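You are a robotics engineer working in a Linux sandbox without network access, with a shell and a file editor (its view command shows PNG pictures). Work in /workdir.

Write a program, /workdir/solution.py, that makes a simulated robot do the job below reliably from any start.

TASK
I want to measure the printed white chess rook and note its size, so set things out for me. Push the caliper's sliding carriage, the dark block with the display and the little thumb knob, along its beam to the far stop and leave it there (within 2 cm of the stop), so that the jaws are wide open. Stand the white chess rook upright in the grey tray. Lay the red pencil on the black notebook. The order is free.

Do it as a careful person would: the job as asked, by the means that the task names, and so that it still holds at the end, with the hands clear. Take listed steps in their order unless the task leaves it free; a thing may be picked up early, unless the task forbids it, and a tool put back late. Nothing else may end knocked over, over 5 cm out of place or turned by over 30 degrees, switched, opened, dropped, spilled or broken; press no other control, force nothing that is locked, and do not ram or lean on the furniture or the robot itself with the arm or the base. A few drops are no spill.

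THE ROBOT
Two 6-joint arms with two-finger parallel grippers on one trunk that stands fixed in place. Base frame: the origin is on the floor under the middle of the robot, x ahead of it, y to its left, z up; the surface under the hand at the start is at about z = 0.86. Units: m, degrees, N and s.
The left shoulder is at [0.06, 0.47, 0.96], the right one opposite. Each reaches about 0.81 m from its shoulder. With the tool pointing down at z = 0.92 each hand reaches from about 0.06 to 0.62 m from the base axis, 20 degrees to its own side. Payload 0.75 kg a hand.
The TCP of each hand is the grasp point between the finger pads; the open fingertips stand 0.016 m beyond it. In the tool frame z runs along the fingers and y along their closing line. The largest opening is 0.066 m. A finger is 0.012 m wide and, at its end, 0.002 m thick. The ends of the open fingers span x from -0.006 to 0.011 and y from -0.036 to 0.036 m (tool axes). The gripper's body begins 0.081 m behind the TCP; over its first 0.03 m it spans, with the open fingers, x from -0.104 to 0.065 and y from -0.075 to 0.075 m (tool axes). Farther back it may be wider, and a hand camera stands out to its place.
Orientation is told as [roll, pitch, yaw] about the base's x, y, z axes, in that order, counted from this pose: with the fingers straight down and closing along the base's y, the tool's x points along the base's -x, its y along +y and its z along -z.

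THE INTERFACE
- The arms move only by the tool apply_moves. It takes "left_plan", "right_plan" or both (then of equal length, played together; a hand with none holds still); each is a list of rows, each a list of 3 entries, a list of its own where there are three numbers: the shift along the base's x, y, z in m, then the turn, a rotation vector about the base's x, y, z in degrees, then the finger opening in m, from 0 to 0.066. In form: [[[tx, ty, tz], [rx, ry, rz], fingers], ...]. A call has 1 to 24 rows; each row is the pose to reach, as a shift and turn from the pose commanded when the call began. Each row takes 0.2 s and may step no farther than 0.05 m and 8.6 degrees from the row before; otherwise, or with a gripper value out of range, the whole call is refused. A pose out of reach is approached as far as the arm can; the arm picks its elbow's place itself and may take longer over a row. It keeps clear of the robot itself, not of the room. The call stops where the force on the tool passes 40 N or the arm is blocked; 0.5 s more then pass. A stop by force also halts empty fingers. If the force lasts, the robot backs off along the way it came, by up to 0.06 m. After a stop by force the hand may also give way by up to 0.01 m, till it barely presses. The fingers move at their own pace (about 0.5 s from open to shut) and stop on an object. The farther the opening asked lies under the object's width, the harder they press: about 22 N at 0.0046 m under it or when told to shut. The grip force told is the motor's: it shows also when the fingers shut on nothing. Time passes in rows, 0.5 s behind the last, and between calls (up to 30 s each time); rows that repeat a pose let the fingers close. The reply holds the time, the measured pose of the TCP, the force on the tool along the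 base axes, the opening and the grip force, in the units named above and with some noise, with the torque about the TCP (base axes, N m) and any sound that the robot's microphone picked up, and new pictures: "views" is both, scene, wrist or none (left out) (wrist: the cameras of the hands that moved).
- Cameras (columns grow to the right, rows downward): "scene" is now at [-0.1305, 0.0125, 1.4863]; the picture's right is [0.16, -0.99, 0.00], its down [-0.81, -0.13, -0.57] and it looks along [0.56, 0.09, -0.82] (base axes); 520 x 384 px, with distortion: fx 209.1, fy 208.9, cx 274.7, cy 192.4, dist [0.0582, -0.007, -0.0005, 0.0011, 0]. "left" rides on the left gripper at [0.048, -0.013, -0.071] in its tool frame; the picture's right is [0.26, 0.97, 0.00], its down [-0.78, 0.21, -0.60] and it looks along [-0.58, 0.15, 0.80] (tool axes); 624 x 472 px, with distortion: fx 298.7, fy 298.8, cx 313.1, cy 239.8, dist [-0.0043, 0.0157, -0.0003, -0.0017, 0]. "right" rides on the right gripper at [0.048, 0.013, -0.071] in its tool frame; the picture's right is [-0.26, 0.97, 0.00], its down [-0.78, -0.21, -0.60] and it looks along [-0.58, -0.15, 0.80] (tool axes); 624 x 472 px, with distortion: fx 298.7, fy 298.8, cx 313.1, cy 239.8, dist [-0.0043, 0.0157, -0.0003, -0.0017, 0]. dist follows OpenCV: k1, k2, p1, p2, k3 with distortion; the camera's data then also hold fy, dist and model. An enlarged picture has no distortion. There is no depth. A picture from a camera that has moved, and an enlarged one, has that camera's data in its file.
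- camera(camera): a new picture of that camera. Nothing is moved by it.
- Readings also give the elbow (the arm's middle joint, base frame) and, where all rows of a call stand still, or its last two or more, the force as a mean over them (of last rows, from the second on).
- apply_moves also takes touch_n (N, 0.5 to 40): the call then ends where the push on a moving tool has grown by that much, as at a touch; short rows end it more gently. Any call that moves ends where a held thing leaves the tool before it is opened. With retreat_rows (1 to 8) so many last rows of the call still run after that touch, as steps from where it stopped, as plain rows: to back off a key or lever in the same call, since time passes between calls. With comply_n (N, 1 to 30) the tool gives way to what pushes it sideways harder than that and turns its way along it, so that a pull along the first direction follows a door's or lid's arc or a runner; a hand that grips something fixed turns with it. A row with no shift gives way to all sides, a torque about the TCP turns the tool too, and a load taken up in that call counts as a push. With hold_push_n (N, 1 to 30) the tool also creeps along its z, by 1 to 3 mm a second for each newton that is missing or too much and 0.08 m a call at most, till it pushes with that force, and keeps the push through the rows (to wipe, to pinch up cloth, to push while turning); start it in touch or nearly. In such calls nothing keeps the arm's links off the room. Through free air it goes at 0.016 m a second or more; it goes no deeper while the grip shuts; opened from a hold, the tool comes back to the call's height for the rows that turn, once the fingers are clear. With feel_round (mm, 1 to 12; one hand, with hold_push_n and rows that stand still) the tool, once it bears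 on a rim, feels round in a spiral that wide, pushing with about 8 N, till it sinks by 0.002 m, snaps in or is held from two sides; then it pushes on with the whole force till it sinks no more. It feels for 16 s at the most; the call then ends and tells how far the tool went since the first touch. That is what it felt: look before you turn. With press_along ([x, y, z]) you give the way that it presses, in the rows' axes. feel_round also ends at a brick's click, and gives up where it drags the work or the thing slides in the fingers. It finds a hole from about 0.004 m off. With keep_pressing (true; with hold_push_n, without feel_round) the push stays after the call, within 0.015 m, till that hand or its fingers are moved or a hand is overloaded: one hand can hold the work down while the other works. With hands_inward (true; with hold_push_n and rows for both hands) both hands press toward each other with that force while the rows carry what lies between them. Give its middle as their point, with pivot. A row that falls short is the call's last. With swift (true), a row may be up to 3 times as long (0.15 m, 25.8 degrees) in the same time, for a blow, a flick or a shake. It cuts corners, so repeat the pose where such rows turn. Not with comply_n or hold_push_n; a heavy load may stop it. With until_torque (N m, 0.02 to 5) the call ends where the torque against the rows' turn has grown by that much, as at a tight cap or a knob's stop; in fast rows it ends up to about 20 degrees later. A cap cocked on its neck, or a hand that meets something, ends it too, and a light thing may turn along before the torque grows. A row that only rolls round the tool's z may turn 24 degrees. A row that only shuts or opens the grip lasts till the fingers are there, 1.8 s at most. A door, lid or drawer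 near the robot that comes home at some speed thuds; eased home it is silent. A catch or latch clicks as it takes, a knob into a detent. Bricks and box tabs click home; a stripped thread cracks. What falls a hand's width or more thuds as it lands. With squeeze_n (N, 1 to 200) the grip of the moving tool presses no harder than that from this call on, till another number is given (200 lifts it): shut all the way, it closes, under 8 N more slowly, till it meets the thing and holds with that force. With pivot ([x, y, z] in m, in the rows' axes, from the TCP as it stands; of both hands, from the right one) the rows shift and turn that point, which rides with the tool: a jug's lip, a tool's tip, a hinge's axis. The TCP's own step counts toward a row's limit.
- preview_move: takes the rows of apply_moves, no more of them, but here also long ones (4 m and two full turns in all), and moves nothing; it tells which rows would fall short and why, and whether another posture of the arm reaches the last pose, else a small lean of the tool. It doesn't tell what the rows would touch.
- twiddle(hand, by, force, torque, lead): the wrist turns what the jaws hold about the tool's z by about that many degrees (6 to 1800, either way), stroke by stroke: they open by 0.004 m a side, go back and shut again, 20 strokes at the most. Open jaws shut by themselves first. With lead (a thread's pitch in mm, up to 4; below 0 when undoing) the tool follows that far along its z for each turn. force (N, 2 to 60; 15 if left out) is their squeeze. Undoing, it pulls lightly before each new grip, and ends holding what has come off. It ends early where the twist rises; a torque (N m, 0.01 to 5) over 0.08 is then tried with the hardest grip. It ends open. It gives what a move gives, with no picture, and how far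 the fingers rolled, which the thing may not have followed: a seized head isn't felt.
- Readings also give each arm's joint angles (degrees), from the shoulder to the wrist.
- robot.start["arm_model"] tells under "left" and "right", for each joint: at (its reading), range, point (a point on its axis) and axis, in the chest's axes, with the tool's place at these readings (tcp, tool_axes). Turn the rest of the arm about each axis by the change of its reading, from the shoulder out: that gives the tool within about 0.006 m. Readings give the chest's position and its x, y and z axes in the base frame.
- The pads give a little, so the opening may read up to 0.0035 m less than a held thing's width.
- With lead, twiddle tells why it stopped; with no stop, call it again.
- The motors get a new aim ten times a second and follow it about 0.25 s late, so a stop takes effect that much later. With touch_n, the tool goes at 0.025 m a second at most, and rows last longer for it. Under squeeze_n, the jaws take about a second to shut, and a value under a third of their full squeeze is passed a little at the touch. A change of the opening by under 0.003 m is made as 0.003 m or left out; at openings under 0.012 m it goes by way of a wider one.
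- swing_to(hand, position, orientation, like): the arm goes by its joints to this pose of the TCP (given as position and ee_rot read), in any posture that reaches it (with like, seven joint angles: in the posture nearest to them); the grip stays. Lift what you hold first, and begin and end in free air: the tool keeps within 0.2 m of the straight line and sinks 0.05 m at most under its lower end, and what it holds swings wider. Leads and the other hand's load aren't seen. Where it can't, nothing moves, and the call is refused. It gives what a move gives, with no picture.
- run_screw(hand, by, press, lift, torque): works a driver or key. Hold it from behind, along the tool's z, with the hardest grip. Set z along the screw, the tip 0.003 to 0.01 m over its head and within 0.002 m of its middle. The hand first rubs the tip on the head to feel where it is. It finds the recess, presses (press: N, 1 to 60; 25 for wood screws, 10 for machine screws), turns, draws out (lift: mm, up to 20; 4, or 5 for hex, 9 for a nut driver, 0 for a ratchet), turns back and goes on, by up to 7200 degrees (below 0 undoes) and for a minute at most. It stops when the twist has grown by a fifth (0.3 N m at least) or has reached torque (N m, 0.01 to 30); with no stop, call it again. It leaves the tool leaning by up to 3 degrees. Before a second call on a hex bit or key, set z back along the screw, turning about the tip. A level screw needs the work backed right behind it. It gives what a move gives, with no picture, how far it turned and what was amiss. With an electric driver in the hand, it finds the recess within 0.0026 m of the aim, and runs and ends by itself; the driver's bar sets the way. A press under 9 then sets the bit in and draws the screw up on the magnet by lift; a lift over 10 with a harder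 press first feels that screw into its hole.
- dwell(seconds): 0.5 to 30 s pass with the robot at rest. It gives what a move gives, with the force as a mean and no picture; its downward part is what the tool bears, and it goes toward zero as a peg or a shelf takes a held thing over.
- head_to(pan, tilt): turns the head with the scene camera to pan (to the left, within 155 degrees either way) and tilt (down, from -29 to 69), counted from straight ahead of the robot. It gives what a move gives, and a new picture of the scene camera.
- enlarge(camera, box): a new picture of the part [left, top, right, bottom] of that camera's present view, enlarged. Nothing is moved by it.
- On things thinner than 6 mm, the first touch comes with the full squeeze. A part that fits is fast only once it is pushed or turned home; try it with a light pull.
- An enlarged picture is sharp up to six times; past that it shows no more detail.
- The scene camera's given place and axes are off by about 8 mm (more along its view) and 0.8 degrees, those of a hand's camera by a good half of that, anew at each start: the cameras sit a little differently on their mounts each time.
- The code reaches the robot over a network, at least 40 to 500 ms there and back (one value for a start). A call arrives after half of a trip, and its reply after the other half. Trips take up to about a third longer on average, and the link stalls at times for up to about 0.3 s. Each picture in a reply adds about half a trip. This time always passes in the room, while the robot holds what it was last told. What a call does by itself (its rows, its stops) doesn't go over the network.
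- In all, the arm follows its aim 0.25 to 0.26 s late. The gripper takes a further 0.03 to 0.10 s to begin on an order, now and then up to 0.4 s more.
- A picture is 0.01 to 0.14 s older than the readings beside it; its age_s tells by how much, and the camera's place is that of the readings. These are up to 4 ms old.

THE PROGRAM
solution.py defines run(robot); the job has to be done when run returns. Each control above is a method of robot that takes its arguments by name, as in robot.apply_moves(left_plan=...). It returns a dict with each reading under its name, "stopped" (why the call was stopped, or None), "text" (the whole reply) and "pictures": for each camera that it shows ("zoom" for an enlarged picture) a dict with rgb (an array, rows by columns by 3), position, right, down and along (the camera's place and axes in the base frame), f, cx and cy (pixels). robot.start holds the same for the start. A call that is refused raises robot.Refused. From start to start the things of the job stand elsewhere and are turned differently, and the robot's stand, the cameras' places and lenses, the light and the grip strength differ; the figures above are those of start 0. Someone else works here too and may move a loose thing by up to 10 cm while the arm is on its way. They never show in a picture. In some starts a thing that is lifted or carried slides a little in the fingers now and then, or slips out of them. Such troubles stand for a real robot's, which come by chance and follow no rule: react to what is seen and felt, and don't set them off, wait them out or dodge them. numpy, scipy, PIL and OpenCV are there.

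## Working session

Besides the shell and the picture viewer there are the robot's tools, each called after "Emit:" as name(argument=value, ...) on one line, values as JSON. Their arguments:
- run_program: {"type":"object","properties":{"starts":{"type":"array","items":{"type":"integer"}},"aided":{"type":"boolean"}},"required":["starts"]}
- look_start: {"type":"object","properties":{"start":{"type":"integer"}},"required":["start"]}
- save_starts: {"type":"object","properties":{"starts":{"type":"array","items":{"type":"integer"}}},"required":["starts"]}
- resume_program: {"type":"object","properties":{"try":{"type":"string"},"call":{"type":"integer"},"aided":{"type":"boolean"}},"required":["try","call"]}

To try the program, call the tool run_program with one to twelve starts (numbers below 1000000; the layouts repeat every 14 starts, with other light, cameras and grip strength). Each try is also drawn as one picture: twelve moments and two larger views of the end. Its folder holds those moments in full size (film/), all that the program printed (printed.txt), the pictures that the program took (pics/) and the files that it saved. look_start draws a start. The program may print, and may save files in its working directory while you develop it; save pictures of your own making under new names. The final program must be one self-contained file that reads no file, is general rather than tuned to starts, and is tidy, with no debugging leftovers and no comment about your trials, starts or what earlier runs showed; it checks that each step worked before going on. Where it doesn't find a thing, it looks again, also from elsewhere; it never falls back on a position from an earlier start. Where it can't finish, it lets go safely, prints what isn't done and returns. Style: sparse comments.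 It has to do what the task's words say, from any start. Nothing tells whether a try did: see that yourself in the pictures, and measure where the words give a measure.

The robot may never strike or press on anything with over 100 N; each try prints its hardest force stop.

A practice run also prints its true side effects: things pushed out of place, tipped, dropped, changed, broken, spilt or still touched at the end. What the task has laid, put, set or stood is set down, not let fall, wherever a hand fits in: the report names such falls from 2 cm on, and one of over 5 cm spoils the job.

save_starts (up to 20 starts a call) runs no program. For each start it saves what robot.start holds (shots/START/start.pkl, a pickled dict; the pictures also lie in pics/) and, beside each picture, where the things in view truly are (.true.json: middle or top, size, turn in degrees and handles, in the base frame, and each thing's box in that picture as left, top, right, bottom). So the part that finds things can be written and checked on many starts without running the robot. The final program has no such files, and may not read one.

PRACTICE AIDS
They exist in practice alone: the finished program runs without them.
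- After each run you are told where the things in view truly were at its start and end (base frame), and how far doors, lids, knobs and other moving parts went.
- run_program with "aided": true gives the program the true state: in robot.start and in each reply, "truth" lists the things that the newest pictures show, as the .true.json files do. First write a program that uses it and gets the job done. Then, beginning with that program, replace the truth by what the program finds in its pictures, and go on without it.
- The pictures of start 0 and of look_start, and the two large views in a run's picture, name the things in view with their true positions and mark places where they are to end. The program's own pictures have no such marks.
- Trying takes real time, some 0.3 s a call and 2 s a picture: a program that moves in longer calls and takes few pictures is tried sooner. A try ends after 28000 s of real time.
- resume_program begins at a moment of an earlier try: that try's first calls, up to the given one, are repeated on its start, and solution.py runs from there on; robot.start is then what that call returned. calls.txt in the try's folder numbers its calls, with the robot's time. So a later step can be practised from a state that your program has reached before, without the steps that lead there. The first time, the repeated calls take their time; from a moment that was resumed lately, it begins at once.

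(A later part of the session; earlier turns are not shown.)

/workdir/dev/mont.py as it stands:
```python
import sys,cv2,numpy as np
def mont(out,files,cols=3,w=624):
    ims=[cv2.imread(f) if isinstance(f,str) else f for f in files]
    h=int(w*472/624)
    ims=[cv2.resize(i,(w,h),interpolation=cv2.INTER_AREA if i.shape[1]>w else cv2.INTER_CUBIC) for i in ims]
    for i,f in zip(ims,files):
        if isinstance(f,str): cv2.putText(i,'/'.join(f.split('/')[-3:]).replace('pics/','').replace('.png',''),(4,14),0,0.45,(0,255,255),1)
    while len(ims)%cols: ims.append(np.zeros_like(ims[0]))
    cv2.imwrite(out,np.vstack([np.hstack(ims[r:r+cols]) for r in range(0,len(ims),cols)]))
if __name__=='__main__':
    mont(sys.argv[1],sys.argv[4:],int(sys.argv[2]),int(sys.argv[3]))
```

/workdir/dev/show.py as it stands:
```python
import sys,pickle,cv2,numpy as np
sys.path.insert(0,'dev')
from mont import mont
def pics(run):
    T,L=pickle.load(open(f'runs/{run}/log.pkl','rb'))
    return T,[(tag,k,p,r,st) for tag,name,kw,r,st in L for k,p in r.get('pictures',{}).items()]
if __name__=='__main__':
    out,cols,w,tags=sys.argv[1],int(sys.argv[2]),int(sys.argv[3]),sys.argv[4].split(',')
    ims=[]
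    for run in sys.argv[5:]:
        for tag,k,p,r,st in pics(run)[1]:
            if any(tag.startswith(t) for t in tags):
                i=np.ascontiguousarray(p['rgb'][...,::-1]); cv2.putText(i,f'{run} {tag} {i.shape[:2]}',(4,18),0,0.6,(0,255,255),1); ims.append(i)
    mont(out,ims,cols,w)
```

View /workdir/v/a.png

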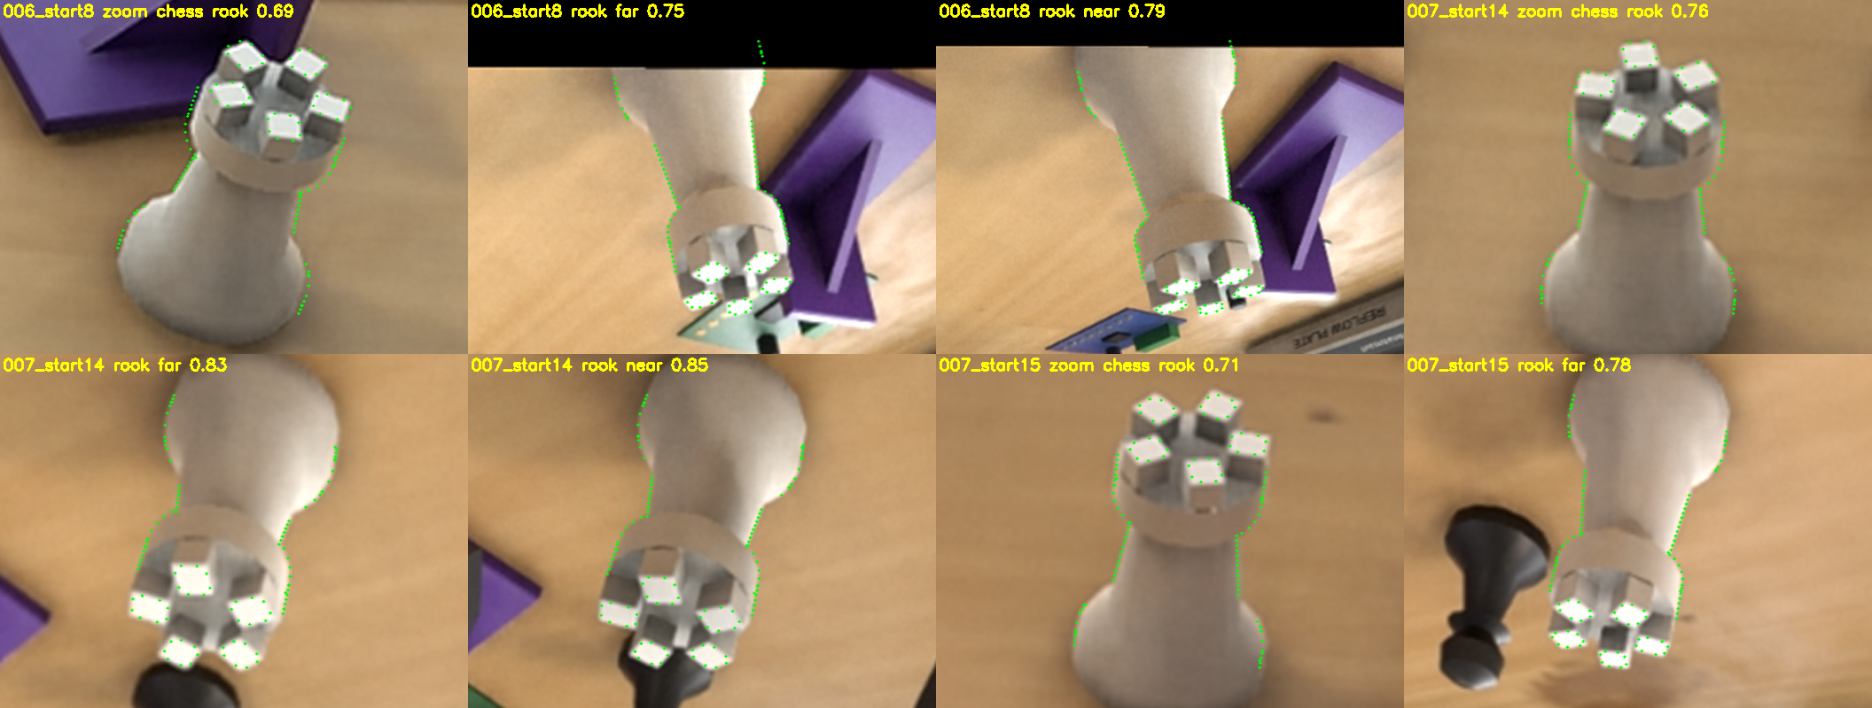

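```bash
cd /workdir; ls; ls src dev runs; wc -l src/*.py dev/*.py
```

```text
dev
layouts.txt
pics
runs
shots
solution.py
src
start0
v
dev:
collect.py
exp_head.py
geo.py
lib.py
mont.py
show.py
t1.py
t2.py
t3.py
t4.py
t5.py

runs:
002_start0
003_start0
004_start0
005_start0
006_start2
006_start8
007_start14
007_start15
007_start17
007_start18
007_start19
007_start20
007_start21
007_start23
007_start24
007_start25
007_start26
007_start27

src:
a_core.py
c_shapes.py
e_fit.py
m_arm.py
  117 src/a_core.py
  148 src/c_shapes.py
  116 src/e_fit.py
   58 src/m_arm.py
   62 dev/collect.py
   37 dev/exp_head.py
   27 dev/geo.py
   17 dev/lib.py
   11 dev/mont.py
   14 dev/show.py
   14 dev/t1.py
   28 dev/t2.py
   19 dev/t3.py
   11 dev/t4.py
   31 dev/t5.py
  710 total
```

```bash
cd /workdir; cat src/a_core.py src/c_shapes.py
```

```text
"""Opens the caliper, stands the white rook in the grey tray, lays the red pencil on the notebook."""
import copy
import itertools

import cv2
import numpy as np
from scipy import ndimage, optimize
from scipy.spatial.transform import Rotation

TABLE = 0.86
UP = np.array([0.0, 0.0, 1.0])
TOOL_DOWN = np.diag([-1.0, 1.0, -1.0])
TIP = 0.016  # fingertips beyond the TCP
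WIDE = 0.066
SHOULDER = {"left": np.array([0.06, 0.47, 0.96]), "right": np.array([0.06, -0.47, 0.96])}
UPPER_ARM, FOREARM, HAND = 0.306, 0.300, 0.200
PARK = {"left": np.array([0.20, 0.60, 1.15, 0, 0, 0]), "right": np.array([0.20, -0.60, 1.15, 0, 0, 0])}


class Trouble(Exception):
    """A step did not work; the job is looked at afresh."""


# ---------------------------------------------------------------- geometry
# A pose is [x, y, z, roll, pitch, yaw] of the TCP, in m and degrees.

def wrap(angle, period=360.0):
    return (angle + period / 2) % period - period / 2


def heading(angle):
    return np.array([np.cos(np.radians(angle)), np.sin(np.radians(angle)), 0.0])


def bearing(v):
    return np.degrees(np.arctan2(v[1], v[0]))


def unit(v):
    return v / np.maximum(np.linalg.norm(v, axis=-1, keepdims=True), 1e-12)


def euler(angles):
    return Rotation.from_euler("xyz", angles, degrees=True).as_matrix()


def axes(pose):
    return euler(pose[3:]) @ TOOL_DOWN


def shifted(pose, d):
    return np.r_[pose[:3] + d, pose[3:]]


def posture(side, pose):
    """Shoulder-to-wrist distance, wrist bend, forearm roll and hand roll for a pose."""
    tool = axes(pose)
    w = pose[:3] - HAND * tool[:, 2] - SHOULDER[side]
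    span = np.linalg.norm(w)
    out = unit(w * [1, 1, 0])
    cos = (span ** 2 + FOREARM ** 2 - UPPER_ARM ** 2) / (2 * span * FOREARM)
    slope = np.arcsin(w[2] / span) - np.arccos(min(cos, 1.0))
    forearm = np.cos(slope) * out + np.sin(slope) * UP
    level, hinge = np.cross(UP, out), unit(np.cross(forearm, tool[:, 2]))
    bend = np.arccos(np.clip(forearm @ tool[:, 2], -1, 1))
    twist = np.arctan2(np.cross(level, hinge) @ forearm, level @ hinge)
    roll = np.arctan2(np.cross(hinge, tool[:, 1]) @ tool[:, 2], hinge @ tool[:, 1])
    return (span, *np.degrees([bend, twist, roll]))


def strain(side, pose):
    """0 for an easy pose, rising toward the arm's limits, infinite beyond them."""
    span, bend, twist, roll = posture(side, pose)
    if not 0.22 < span < 0.598 or not 12 < bend < 120 or abs(twist) > 120 or abs(roll) > 160:
        return np.inf
    return (max(0, span - 0.565) / 0.025) ** 2 + (max(0, 28 - bend) / 12) ** 2 + (twist / 90) ** 2 + (roll / 200) ** 2


# ---------------------------------------------------------------- cameras

class View:
    """A picture with its camera."""

    def __init__(self, picture):
        self.rgb = np.ascontiguousarray(picture["rgb"], np.uint8)
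        self.origin = np.array(picture["position"], float)
        u, _, vt = np.linalg.svd(np.array([picture[k] for k in ("right", "down", "along")], float).T)
        self.axes = u @ vt
        self.f = np.array([picture["f"], picture.get("fy") or picture["f"]], float)
        self.centre = np.array([picture["cx"], picture["cy"]], float)
        dist = picture.get("dist")
        self.dist = np.zeros(5) if dist is None else np.array(dist, float)
        self.size = np.array(self.rgb.shape[1::-1])

    def project(self, points):
        c = (np.asarray(points, float) - self.origin) @ self.axes
        depth = np.maximum(c[..., 2], 1e-3)
        x, y = np.clip(c[..., 0] / depth, -2, 2), np.clip(c[..., 1] / depth, -2, 2)
        k1, k2, p1, p2, k3 = self.dist
        r2 = x * x + y * y
        radial = 1 + r2 * (k1 + r2 * (k2 + r2 * k3))
        u = x * radial + 2 * p1 * x * y + p2 * (r2 + 2 * x * x)
        v = y * radial + p1 * (r2 + 2 * y * y) + 2 * p2 * x * y
        return np.stack([u, v], -1) * self.f + self.centre

    def ray(self, pixels):
        pixels = np.asarray(pixels, float)
        flat = cv2.undistortPoints(((pixels - self.centre) / self.f).reshape(-1, 1, 2), np.eye(3), self.dist)
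        flat = flat.reshape(pixels.shape)
        return unit(np.concatenate([flat, np.ones_like(flat[..., :1])], -1) @ self.axes.T)

    def at_height(self, pixels, z):
        d = self.ray(pixels)
        return self.origin + d * ((z - self.origin[2]) / np.minimum(d[..., 2:], -1e-3))

    def contains(self, pixels, margin=1):
        return ((pixels >= margin) & (pixels <= self.size - 1 - margin)).all(-1)


# ---------------------------------------------------------------- shapes
# Each shape has its origin under its middle. A place is (position, rotation matrix).

def stroke(corners, step, closed=False):
    """Points and tangents along a polyline, as rows of six."""
    corners = np.array(corners, float)
    rows = []
    for a, b in zip(corners, np.roll(corners, -1, 0) if closed else corners[1:]):
        n = max(1, round(np.linalg.norm(b - a) / step))
        rows += [np.r_[a + (b - a) * (i + 0.5) / n, unit(b - a)] for i in range(n)]
    return np.array(rows)


def rectangle(x0, x1, y0, y1, z, step):
    return stroke([(x0, y0, z), (x1, y0, z), (x1, y1, z), (x0, y1, z)], step, closed=True)


def circle(radius, z, count):
    a = np.linspace(0, 2 * np.pi, count, endpoint=False)
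    return np.c_[radius * np.cos(a), radius * np.sin(a), np.full(count, z), -np.sin(a), np.cos(a), np.zeros(count)]


def in_box(p, x0, x1, y0, y1, z0, z1, skin=0.0004):
    return ((p > np.array([x0, y0, z0]) + skin) & (p < np.array([x1, y1, z1]) - skin)).all(-1)


class Shape:
    extent = 0.06
    creases = np.zeros((0, 6))

    def solid(self, p):
        return np.zeros(p.shape[:-1], bool)

    def limbs(self, eye):
        """Lines that show only where they are the silhouette."""
        return np.zeros((0, 6))

    def hidden(self, lines, eye, way=1):
        steps = way * np.r_[0.001, np.arange(0.002, self.extent, 0.002)][:, None, None]
        return self.solid(lines[:, :3] + steps * unit(eye - lines[:, :3])).any(0)

    def outline(self, view, place):
        """The lines that this camera would see, in the shape's own frame."""
        eye = (view.origin - place[0]) @ place[1]
        limbs = self.limbs(eye)
        lines = np.vstack([self.creases, limbs[~self.hidden(limbs, eye, -1)]])
        return lines[~self.hidden(lines, eye)]


class Rook(Shape):
    profile = np.array([(0, 0.0165), (0.002, 0.017), (0.005, 0.0165), (0.010, 0.0122), (0.032, 0.0092),
                        (0.035, 0.013), (0.042, 0.013)])
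    merlon = (0.007, 0.013, -0.003, 0.003, 0.042, 0.048)
    height, foot, head = 0.048, 0.017, 0.013

    def __init__(self, merlons=True):
        self.turns = [euler([0, 0, a]) for a in range(0, 360, 72)] if merlons else []
        top = rectangle(*self.merlon[:4], self.height, 0.003)
        self.creases = np.vstack([self.creases] + [np.c_[top[:, :3] @ t.T, top[:, 3:] @ t.T] for t in self.turns])

    def solid(self, p):
        radius = np.interp(p[..., 2], *self.profile.T, left=0, right=0)
        inside = np.hypot(p[..., 0], p[..., 1]) < radius - 0.0004
        for turn in self.turns:
            inside |= in_box(p @ turn, *self.merlon)
        return inside

    def limbs(self, eye):
        lines = [circle(r, z, 40) for z, r in self.profile[[1, -2]]]
        far, toward = np.hypot(eye[0], eye[1]), np.arctan2(eye[1], eye[0])
        for z in np.arange(0.001, 0.048, 0.0012):
            r = np.interp(z, *self.profile.T)
            slope = (np.interp(z + 0.0005, *self.profile.T) - np.interp(z - 0.0005, *self.profile.T)) / 0.001
            cos = (r + slope * (eye[2] - z)) / max(far, 1e-6)
            if abs(cos) < 1:
                for a in (toward + np.arccos(cos), toward - np.arccos(cos)):
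                    out = np.array([np.cos(a), np.sin(a), 0])
                    way = unit(slope * out + UP)
                    across = np.cross(unit(out - slope * UP), unit(eye - r * out - z * UP))
                    lines.append([np.r_[r * out + z * UP, across if np.isfinite(across).all() else way]])
        return np.vstack(lines)


class Tray(Shape):
    extent = 0.15
    half, wall, floor, height = np.array([0.060, 0.045]), 0.003, 0.004, 0.028

    def __init__(self):
        (a, b), w = self.half, self.wall
        self.creases = np.vstack([self.sides(a, b, self.height), self.sides(a - w, b - w, self.height),
                                  self.sides(a, b, 0.001), self.sides(a - w, b - w, self.floor)[::2]])

    @staticmethod
    def sides(a, b, z):
        lines = rectangle(-a, a, -b, b, z, 0.005)
        return lines[(np.abs(lines[:, :2]) < [a - 0.005, b - 0.005]).any(1)]

    def solid(self, p):
        (a, b), w = self.half, self.wall
        return in_box(p, -a, a, -b, b, 0, self.height) & ~in_box(p, w - a, a - w, w - b, b - w, self.floor, 1, -0.0004)


class Notebook(Shape):
    extent = 0.02
    half, height = np.array([0.105, 0.075]), 0.0125

    def __init__(self):
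        a, b = self.half
        self.creases = rectangle(-a, a, -b, b, self.height, 0.006)


class Caliper(Shape):
    """Origin under the carriage, x toward the far stop, jaws toward -y."""
    extent = 0.03
    travel, height = 0.12, 0.014
    block = (-0.026, 0.026, -0.013, 0.013, 0.0, height)

    def __init__(self, slid=None):
        parts = [rectangle(*self.block[:4], self.height, 0.003),
                 rectangle(-0.019, 0.011, -0.006, 0.006, self.height, 0.002),
                 stroke([(-0.026, -0.014, 0.004), (-0.026, -0.048, 0.004), (-0.017, -0.048, 0.004),
                         (-0.017, -0.014, 0.004)], 0.004)]
        end = 0.05 if slid is None else 0.169 - slid
        parts += [stroke([(0.028, y, 0.004), (end, y, 0.004)], 0.004) for y in (-0.008, 0.008)]
        if slid is not None:
            head = -0.041 - slid
            parts += [stroke([(end, -0.008, 0.004), (end, 0.008, 0.004)], 0.002),
                      stroke([(-0.027, 0.008, 0.004), (head, 0.008, 0.004), (head, -0.048, 0.004),
                              (head + 0.014, -0.048, 0.004), (head + 0.014, -0.008, 0.004),
                              (-0.0269, -0.008, 0.004)], 0.003)]
        self.creases = np.vstack(parts)

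    def solid(self, p):
        return in_box(p, *self.block)


class Fingers(Shape):
    """The fingertips' outline in the tool frame."""
    extent = 0.002
    corners = np.array([(0.016, 0.014, -0.014), (0.0105, 0.001, TIP), (-0.001, 0.0, TIP), (-0.012, 0.0, -0.019)])

    def __init__(self, opening):
        self.creases = np.vstack([stroke((self.corners + [0, opening / 2, 0]) * [1, side, 1], 0.001) for side in (-1, 1)])


ROOK, PLAIN_ROOK, TRAY, NOTEBOOK, CARRIAGE = Rook(), Rook(merlons=False), Tray(), Notebook(), Caliper()
```

```bash
cd /workdir; cat src/e_fit.py src/m_arm.py dev/lib.py
```

```text
# ---------------------------------------------------------------- fitting shapes to pictures

class Edges:
    """Oriented colour edges of a view; `blind` marks pixels that tell nothing."""
    BINS = 12

    def __init__(self, view, blind=None):
        self.view = view
        self.blind = np.zeros(view.rgb.shape[:2], bool) if blind is None else blind
        r, g, b = np.moveaxis(view.rgb.astype(np.float32), -1, 0)
        self.colour = np.dstack([(r + g + b) / 3, 0.9 * (r - b), 0.9 * (r - g)])
        self.level = cv2.GaussianBlur(self.colour[..., 0], (0, 0), 5) + 30
        self.fine = self.tensor(1.0)
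        self.cache = {}

    def tensor(self, sigma):
        smooth = cv2.GaussianBlur(self.colour, (0, 0), sigma)
        gx, gy = (cv2.Sobel(smooth, cv2.CV_32F, *d) / (8 * self.level[..., None]) for d in ((1, 0), (0, 1)))
        return np.dstack([(gx * gx).sum(-1), (gx * gy).sum(-1), (gy * gy).sum(-1)])

    @staticmethod
    def response(tensor, normals, floor):
        """How strongly an edge runs across the normal: its energy, and a score from 0 to 1."""
        nx, ny = normals[..., 0], normals[..., 1]
        across = tensor[..., 0] * nx * nx + 2 * tensor[..., 1] * nx * ny + tensor[..., 2] * ny * ny
        total = tensor[..., 0] + tensor[..., 2]
        return across, np.maximum(4 * across - 3 * total, 0) / (total + floor ** 2)

    def oriented(self, sigma):
        if sigma not in self.cache:
            tensor = self.tensor(sigma)
            maps = [self.response(tensor, heading(180 * k / self.BINS).astype(np.float32), 0.028 / sigma)[1]
                    for k in range(self.BINS)]
            self.cache[sigma] = np.pad(np.where(self.blind, np.float32(0.25), maps), ((0, 0), (1, 1), (1, 1)),
                                       constant_values=0.25)
        return self.cache[sigma]

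    def trace(self, lines, place):
        points = lines[:, :3] @ place[1].T + place[0]
        pixels = self.view.project(points)
        way = unit(self.view.project(points + 0.0005 * lines[:, 3:] @ place[1].T) - pixels)
        return pixels, np.c_[-way[:, 1], way[:, 0]]

    def usable(self, pixels):
        u, v = np.clip(np.round(pixels), 0, self.view.size - 1).astype(int).T
        return self.view.contains(pixels, 3) & ~self.blind[v, u]

    def profiles(self, pixels, normals, offsets):
        at = (pixels[:, None] + offsets[:, None] * normals[:, None]).astype(np.float32)
        tensor = cv2.remap(self.fine, at[..., 0], at[..., 1], cv2.INTER_LINEAR)
        return self.response(tensor, normals[:, None], 0.02)

    def score(self, shape, place):
        """The share of the outline that lies on edges, discounted where little of it is in sight."""
        pixels, normals = self.trace(shape.outline(self.view, place), place)
        ok = self.usable(pixels)
        if ok.sum() < 12:
            return 0.0
        hits = self.profiles(pixels[ok], normals[ok], np.zeros(1))[1]
        return float(hits.sum() / (ok.sum() + 0.12 * (~ok).sum()))

    def refine(self, shape, place, spread, reaches=(6, 4, 3, 2, 2)):
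        """Draws the outline onto the nearest edges; spread is the leeway in x, y, z and about them."""
        pivot = place[1] @ shape.outline(self.view, place)[:, :3].mean(0) * (spread[2] > 0)

        def moved(x):
            turn = Rotation.from_rotvec(x[3:] * spread[3:], degrees=True).as_matrix()
            return place[0] + x[:3] * spread[:3] + pivot - turn @ pivot, turn @ place[1]

        x = np.zeros(6)
        for reach in reaches:
            lines = shape.outline(self.view, moved(x))
            pixels, normals = self.trace(lines, moved(x))
            ok = self.usable(pixels)
            if ok.sum() < 12:
                break
            lines, pixels, normals = lines[ok], pixels[ok], normals[ok]
            offsets = np.arange(-reach, reach + 0.01, 0.25)
            energy, hits = self.profiles(pixels, normals, offsets)
            best = np.argmax(np.abs(energy) ** 0.3 * hits * np.exp(-0.5 * (offsets / reach) ** 2), 1)
            gaps, trust = offsets[best], hits[np.arange(len(best)), best]
            slopes = np.array([((self.trace(lines, moved(x + d))[0] - pixels) * normals).sum(1) / 0.01
                               for d in 0.01 * np.eye(6)]).T
            step = np.zeros(6)
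            for _ in range(5):
                weights = 0.2 * trust / (1 + ((gaps - slopes @ step) / (0.35 * reach)) ** 2)
                step = np.linalg.solve(slopes.T * weights @ slopes + np.eye(6), slopes.T * weights @ gaps - x)
            x = x + step
        return moved(x)

    def locate(self, shape, guesses, radius, spread, sigma=2.0, keep=4):
        """Slides each guess up to `radius` metres over the picture; gives the best (score, place)."""
        view, maps, spread = self.view, self.oriented(sigma), np.array(spread, float)
        found = []
        for place in guesses:
            lines = shape.outline(view, place)
            if len(lines) < 12:
                continue
            middle = place[0] + place[1] @ lines[:, :3].mean(0)
            distance = np.linalg.norm(middle - view.origin)
            pixels, normals = self.trace(lines, place)
            bins = np.round(np.arctan2(normals[:, 1], normals[:, 0]) / np.pi * self.BINS).astype(int) % self.BINS
            n = int(radius * view.f[0] / distance / sigma) + 1
            shifts = np.arange(-n, n + 1) * sigma
            u, v = (np.clip(np.round(pixels[:, k, None] + shifts + 1), 0, view.size[k] + 1).astype(int) for k in (0, 1))
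            votes = maps[bins[:, None, None], v[:, :, None], u[:, None, :]].mean(0)
            row, column = np.unravel_index(votes.argmax(), votes.shape)
            pixel = view.project(middle) + shifts[[column, row]]
            seen = view.origin + distance * view.ray(pixel) if spread[2] else view.at_height(pixel, middle[2])
            found.append((votes.max(), (place[0] + seen - middle, place[1])))
        found.sort(key=lambda f: -f[0])
        reaches = sigma * np.array([3, 2, 1.5, 1.2, 1.0])
        places = [self.refine(shape, place, spread, reaches) for _, place in found[:keep]]
        return max(((self.score(shape, p), p) for p in places), key=lambda f: f[0], default=(0.0, guesses[0]))


# ---------------------------------------------------------------- arms

class Arm:
    def __init__(self, link, side):
        self.link, self.side = link, side
        self.opening = WIDE

    def read(self, name):
        return self.link.state[f"{self.side}_{name}"]

    @property
    def pose(self):
        return self.unwound(np.r_[self.read("position"), self.read("ee_rot")])

    def unwound(self, pose):
        """The same pose with its yaw counted so that a straight blend keeps the wrist in range."""
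        pose = np.array(pose, float)
        out = bearing(pose[:3] - SHOULDER[self.side])
        pose[5] = out + wrap(pose[5] - out)
        return pose

    def play(self, start, poses, **options):
        rows = [[[float(v) for v in p[:3] - start[:3]],
                 [float(v) for v in Rotation.from_matrix(axes(p) @ axes(start).T).as_rotvec(degrees=True)],
                 float(self.opening)] for p in poses]
        return self.link.call("apply_moves", **{f"{self.side}_plan": rows}, **options)

    def move(self, *targets, speed=0.18, rest=1):
        """Straight lines through the targets, each eased at both ends."""
        start = last = self.pose
        path = []
        for target in map(self.unwound, targets):
            rows = max(np.linalg.norm(target[:3] - last[:3]) / (0.2 * speed), np.abs(target[3:] - last[3:]).sum() / 6.5)
            t = np.linspace(0, 1, int(np.ceil(1.25 * rows)) + 1 + (rows == 0))[1:]
            path += [last + s * (target - last) for s in t - 0.25 * np.sin(2 * np.pi * t) / (2 * np.pi)]
            last = target
        path += [last] * rest
        for i in range(0, len(path), 24):
            reply = self.play(start, path[i:i + 24])
            if reply["stopped"]:
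                raise Trouble(f"the {self.side} arm was stopped: {reply['stopped']}")
            start = path[i:i + 24][-1]

    def settle(self, target, tolerance=0.0015, speed=0.08, tries=5):
        """Moves to the target and takes up what the joints' friction leaves over."""
        target = self.unwound(target)
        for _ in range(tries):
            off = target - self.pose
            if np.linalg.norm(off[:3]) < tolerance and np.abs(off[3:]).max() < 1.5:
                break
            self.move(target, speed=speed)

    def fingers(self, opening, rows=2, **options):
        self.opening = opening
        here = self.pose
        self.play(here, [here] * rows, **options)
import sys,glob,pickle,time,os; sys.path.insert(0,'/workdir/dev')
for f in sorted(glob.glob('/workdir/src/*.py')): exec(compile(open(f).read(),f,'exec'))
from show import pics
from mont import mont
RUNS=sorted(r.split('/')[-1] for r in glob.glob('/workdir/runs/00[67]_*'))
def draw(E,shape,place,crop=None,k=2,txt='',extra=()):
    px,n=E.trace(shape.outline(E.view,place),place)
    c=(px.min(0)+px.max(0))/2; w=crop or max(20,(px.max(0)-px.min(0)).max()*0.65); k=k*100/w
    M=np.array([[k,0,-k*(c[0]-w*1.32)],[0,k,-k*(c[1]-w)]])
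    im=E.view.rgb[...,::-1].copy(); im[E.blind]=im[E.blind]//2+np.array([90,0,0],np.uint8)
    im=cv2.warpAffine(im,M,(int(2.64*w*k),int(2*w*k)),flags=cv2.INTER_CUBIC)
    for sh,pl in ((shape,place),)+tuple(extra):
        px,n=E.trace(sh.outline(E.view,pl),pl)
        for p in px@M[:,:2].T+M[:,2]: cv2.circle(im,(int(p[0]*8),int(p[1]*8)),8,(0,255,0) if sh is shape else (255,255,0),-1,cv2.LINE_AA,3)
    cv2.putText(im,txt,(3,18),0,0.6,(0,255,255),2)
    return im
def tilt(R): return np.degrees(np.arccos(np.clip(R[2,2],-1,1)))
```

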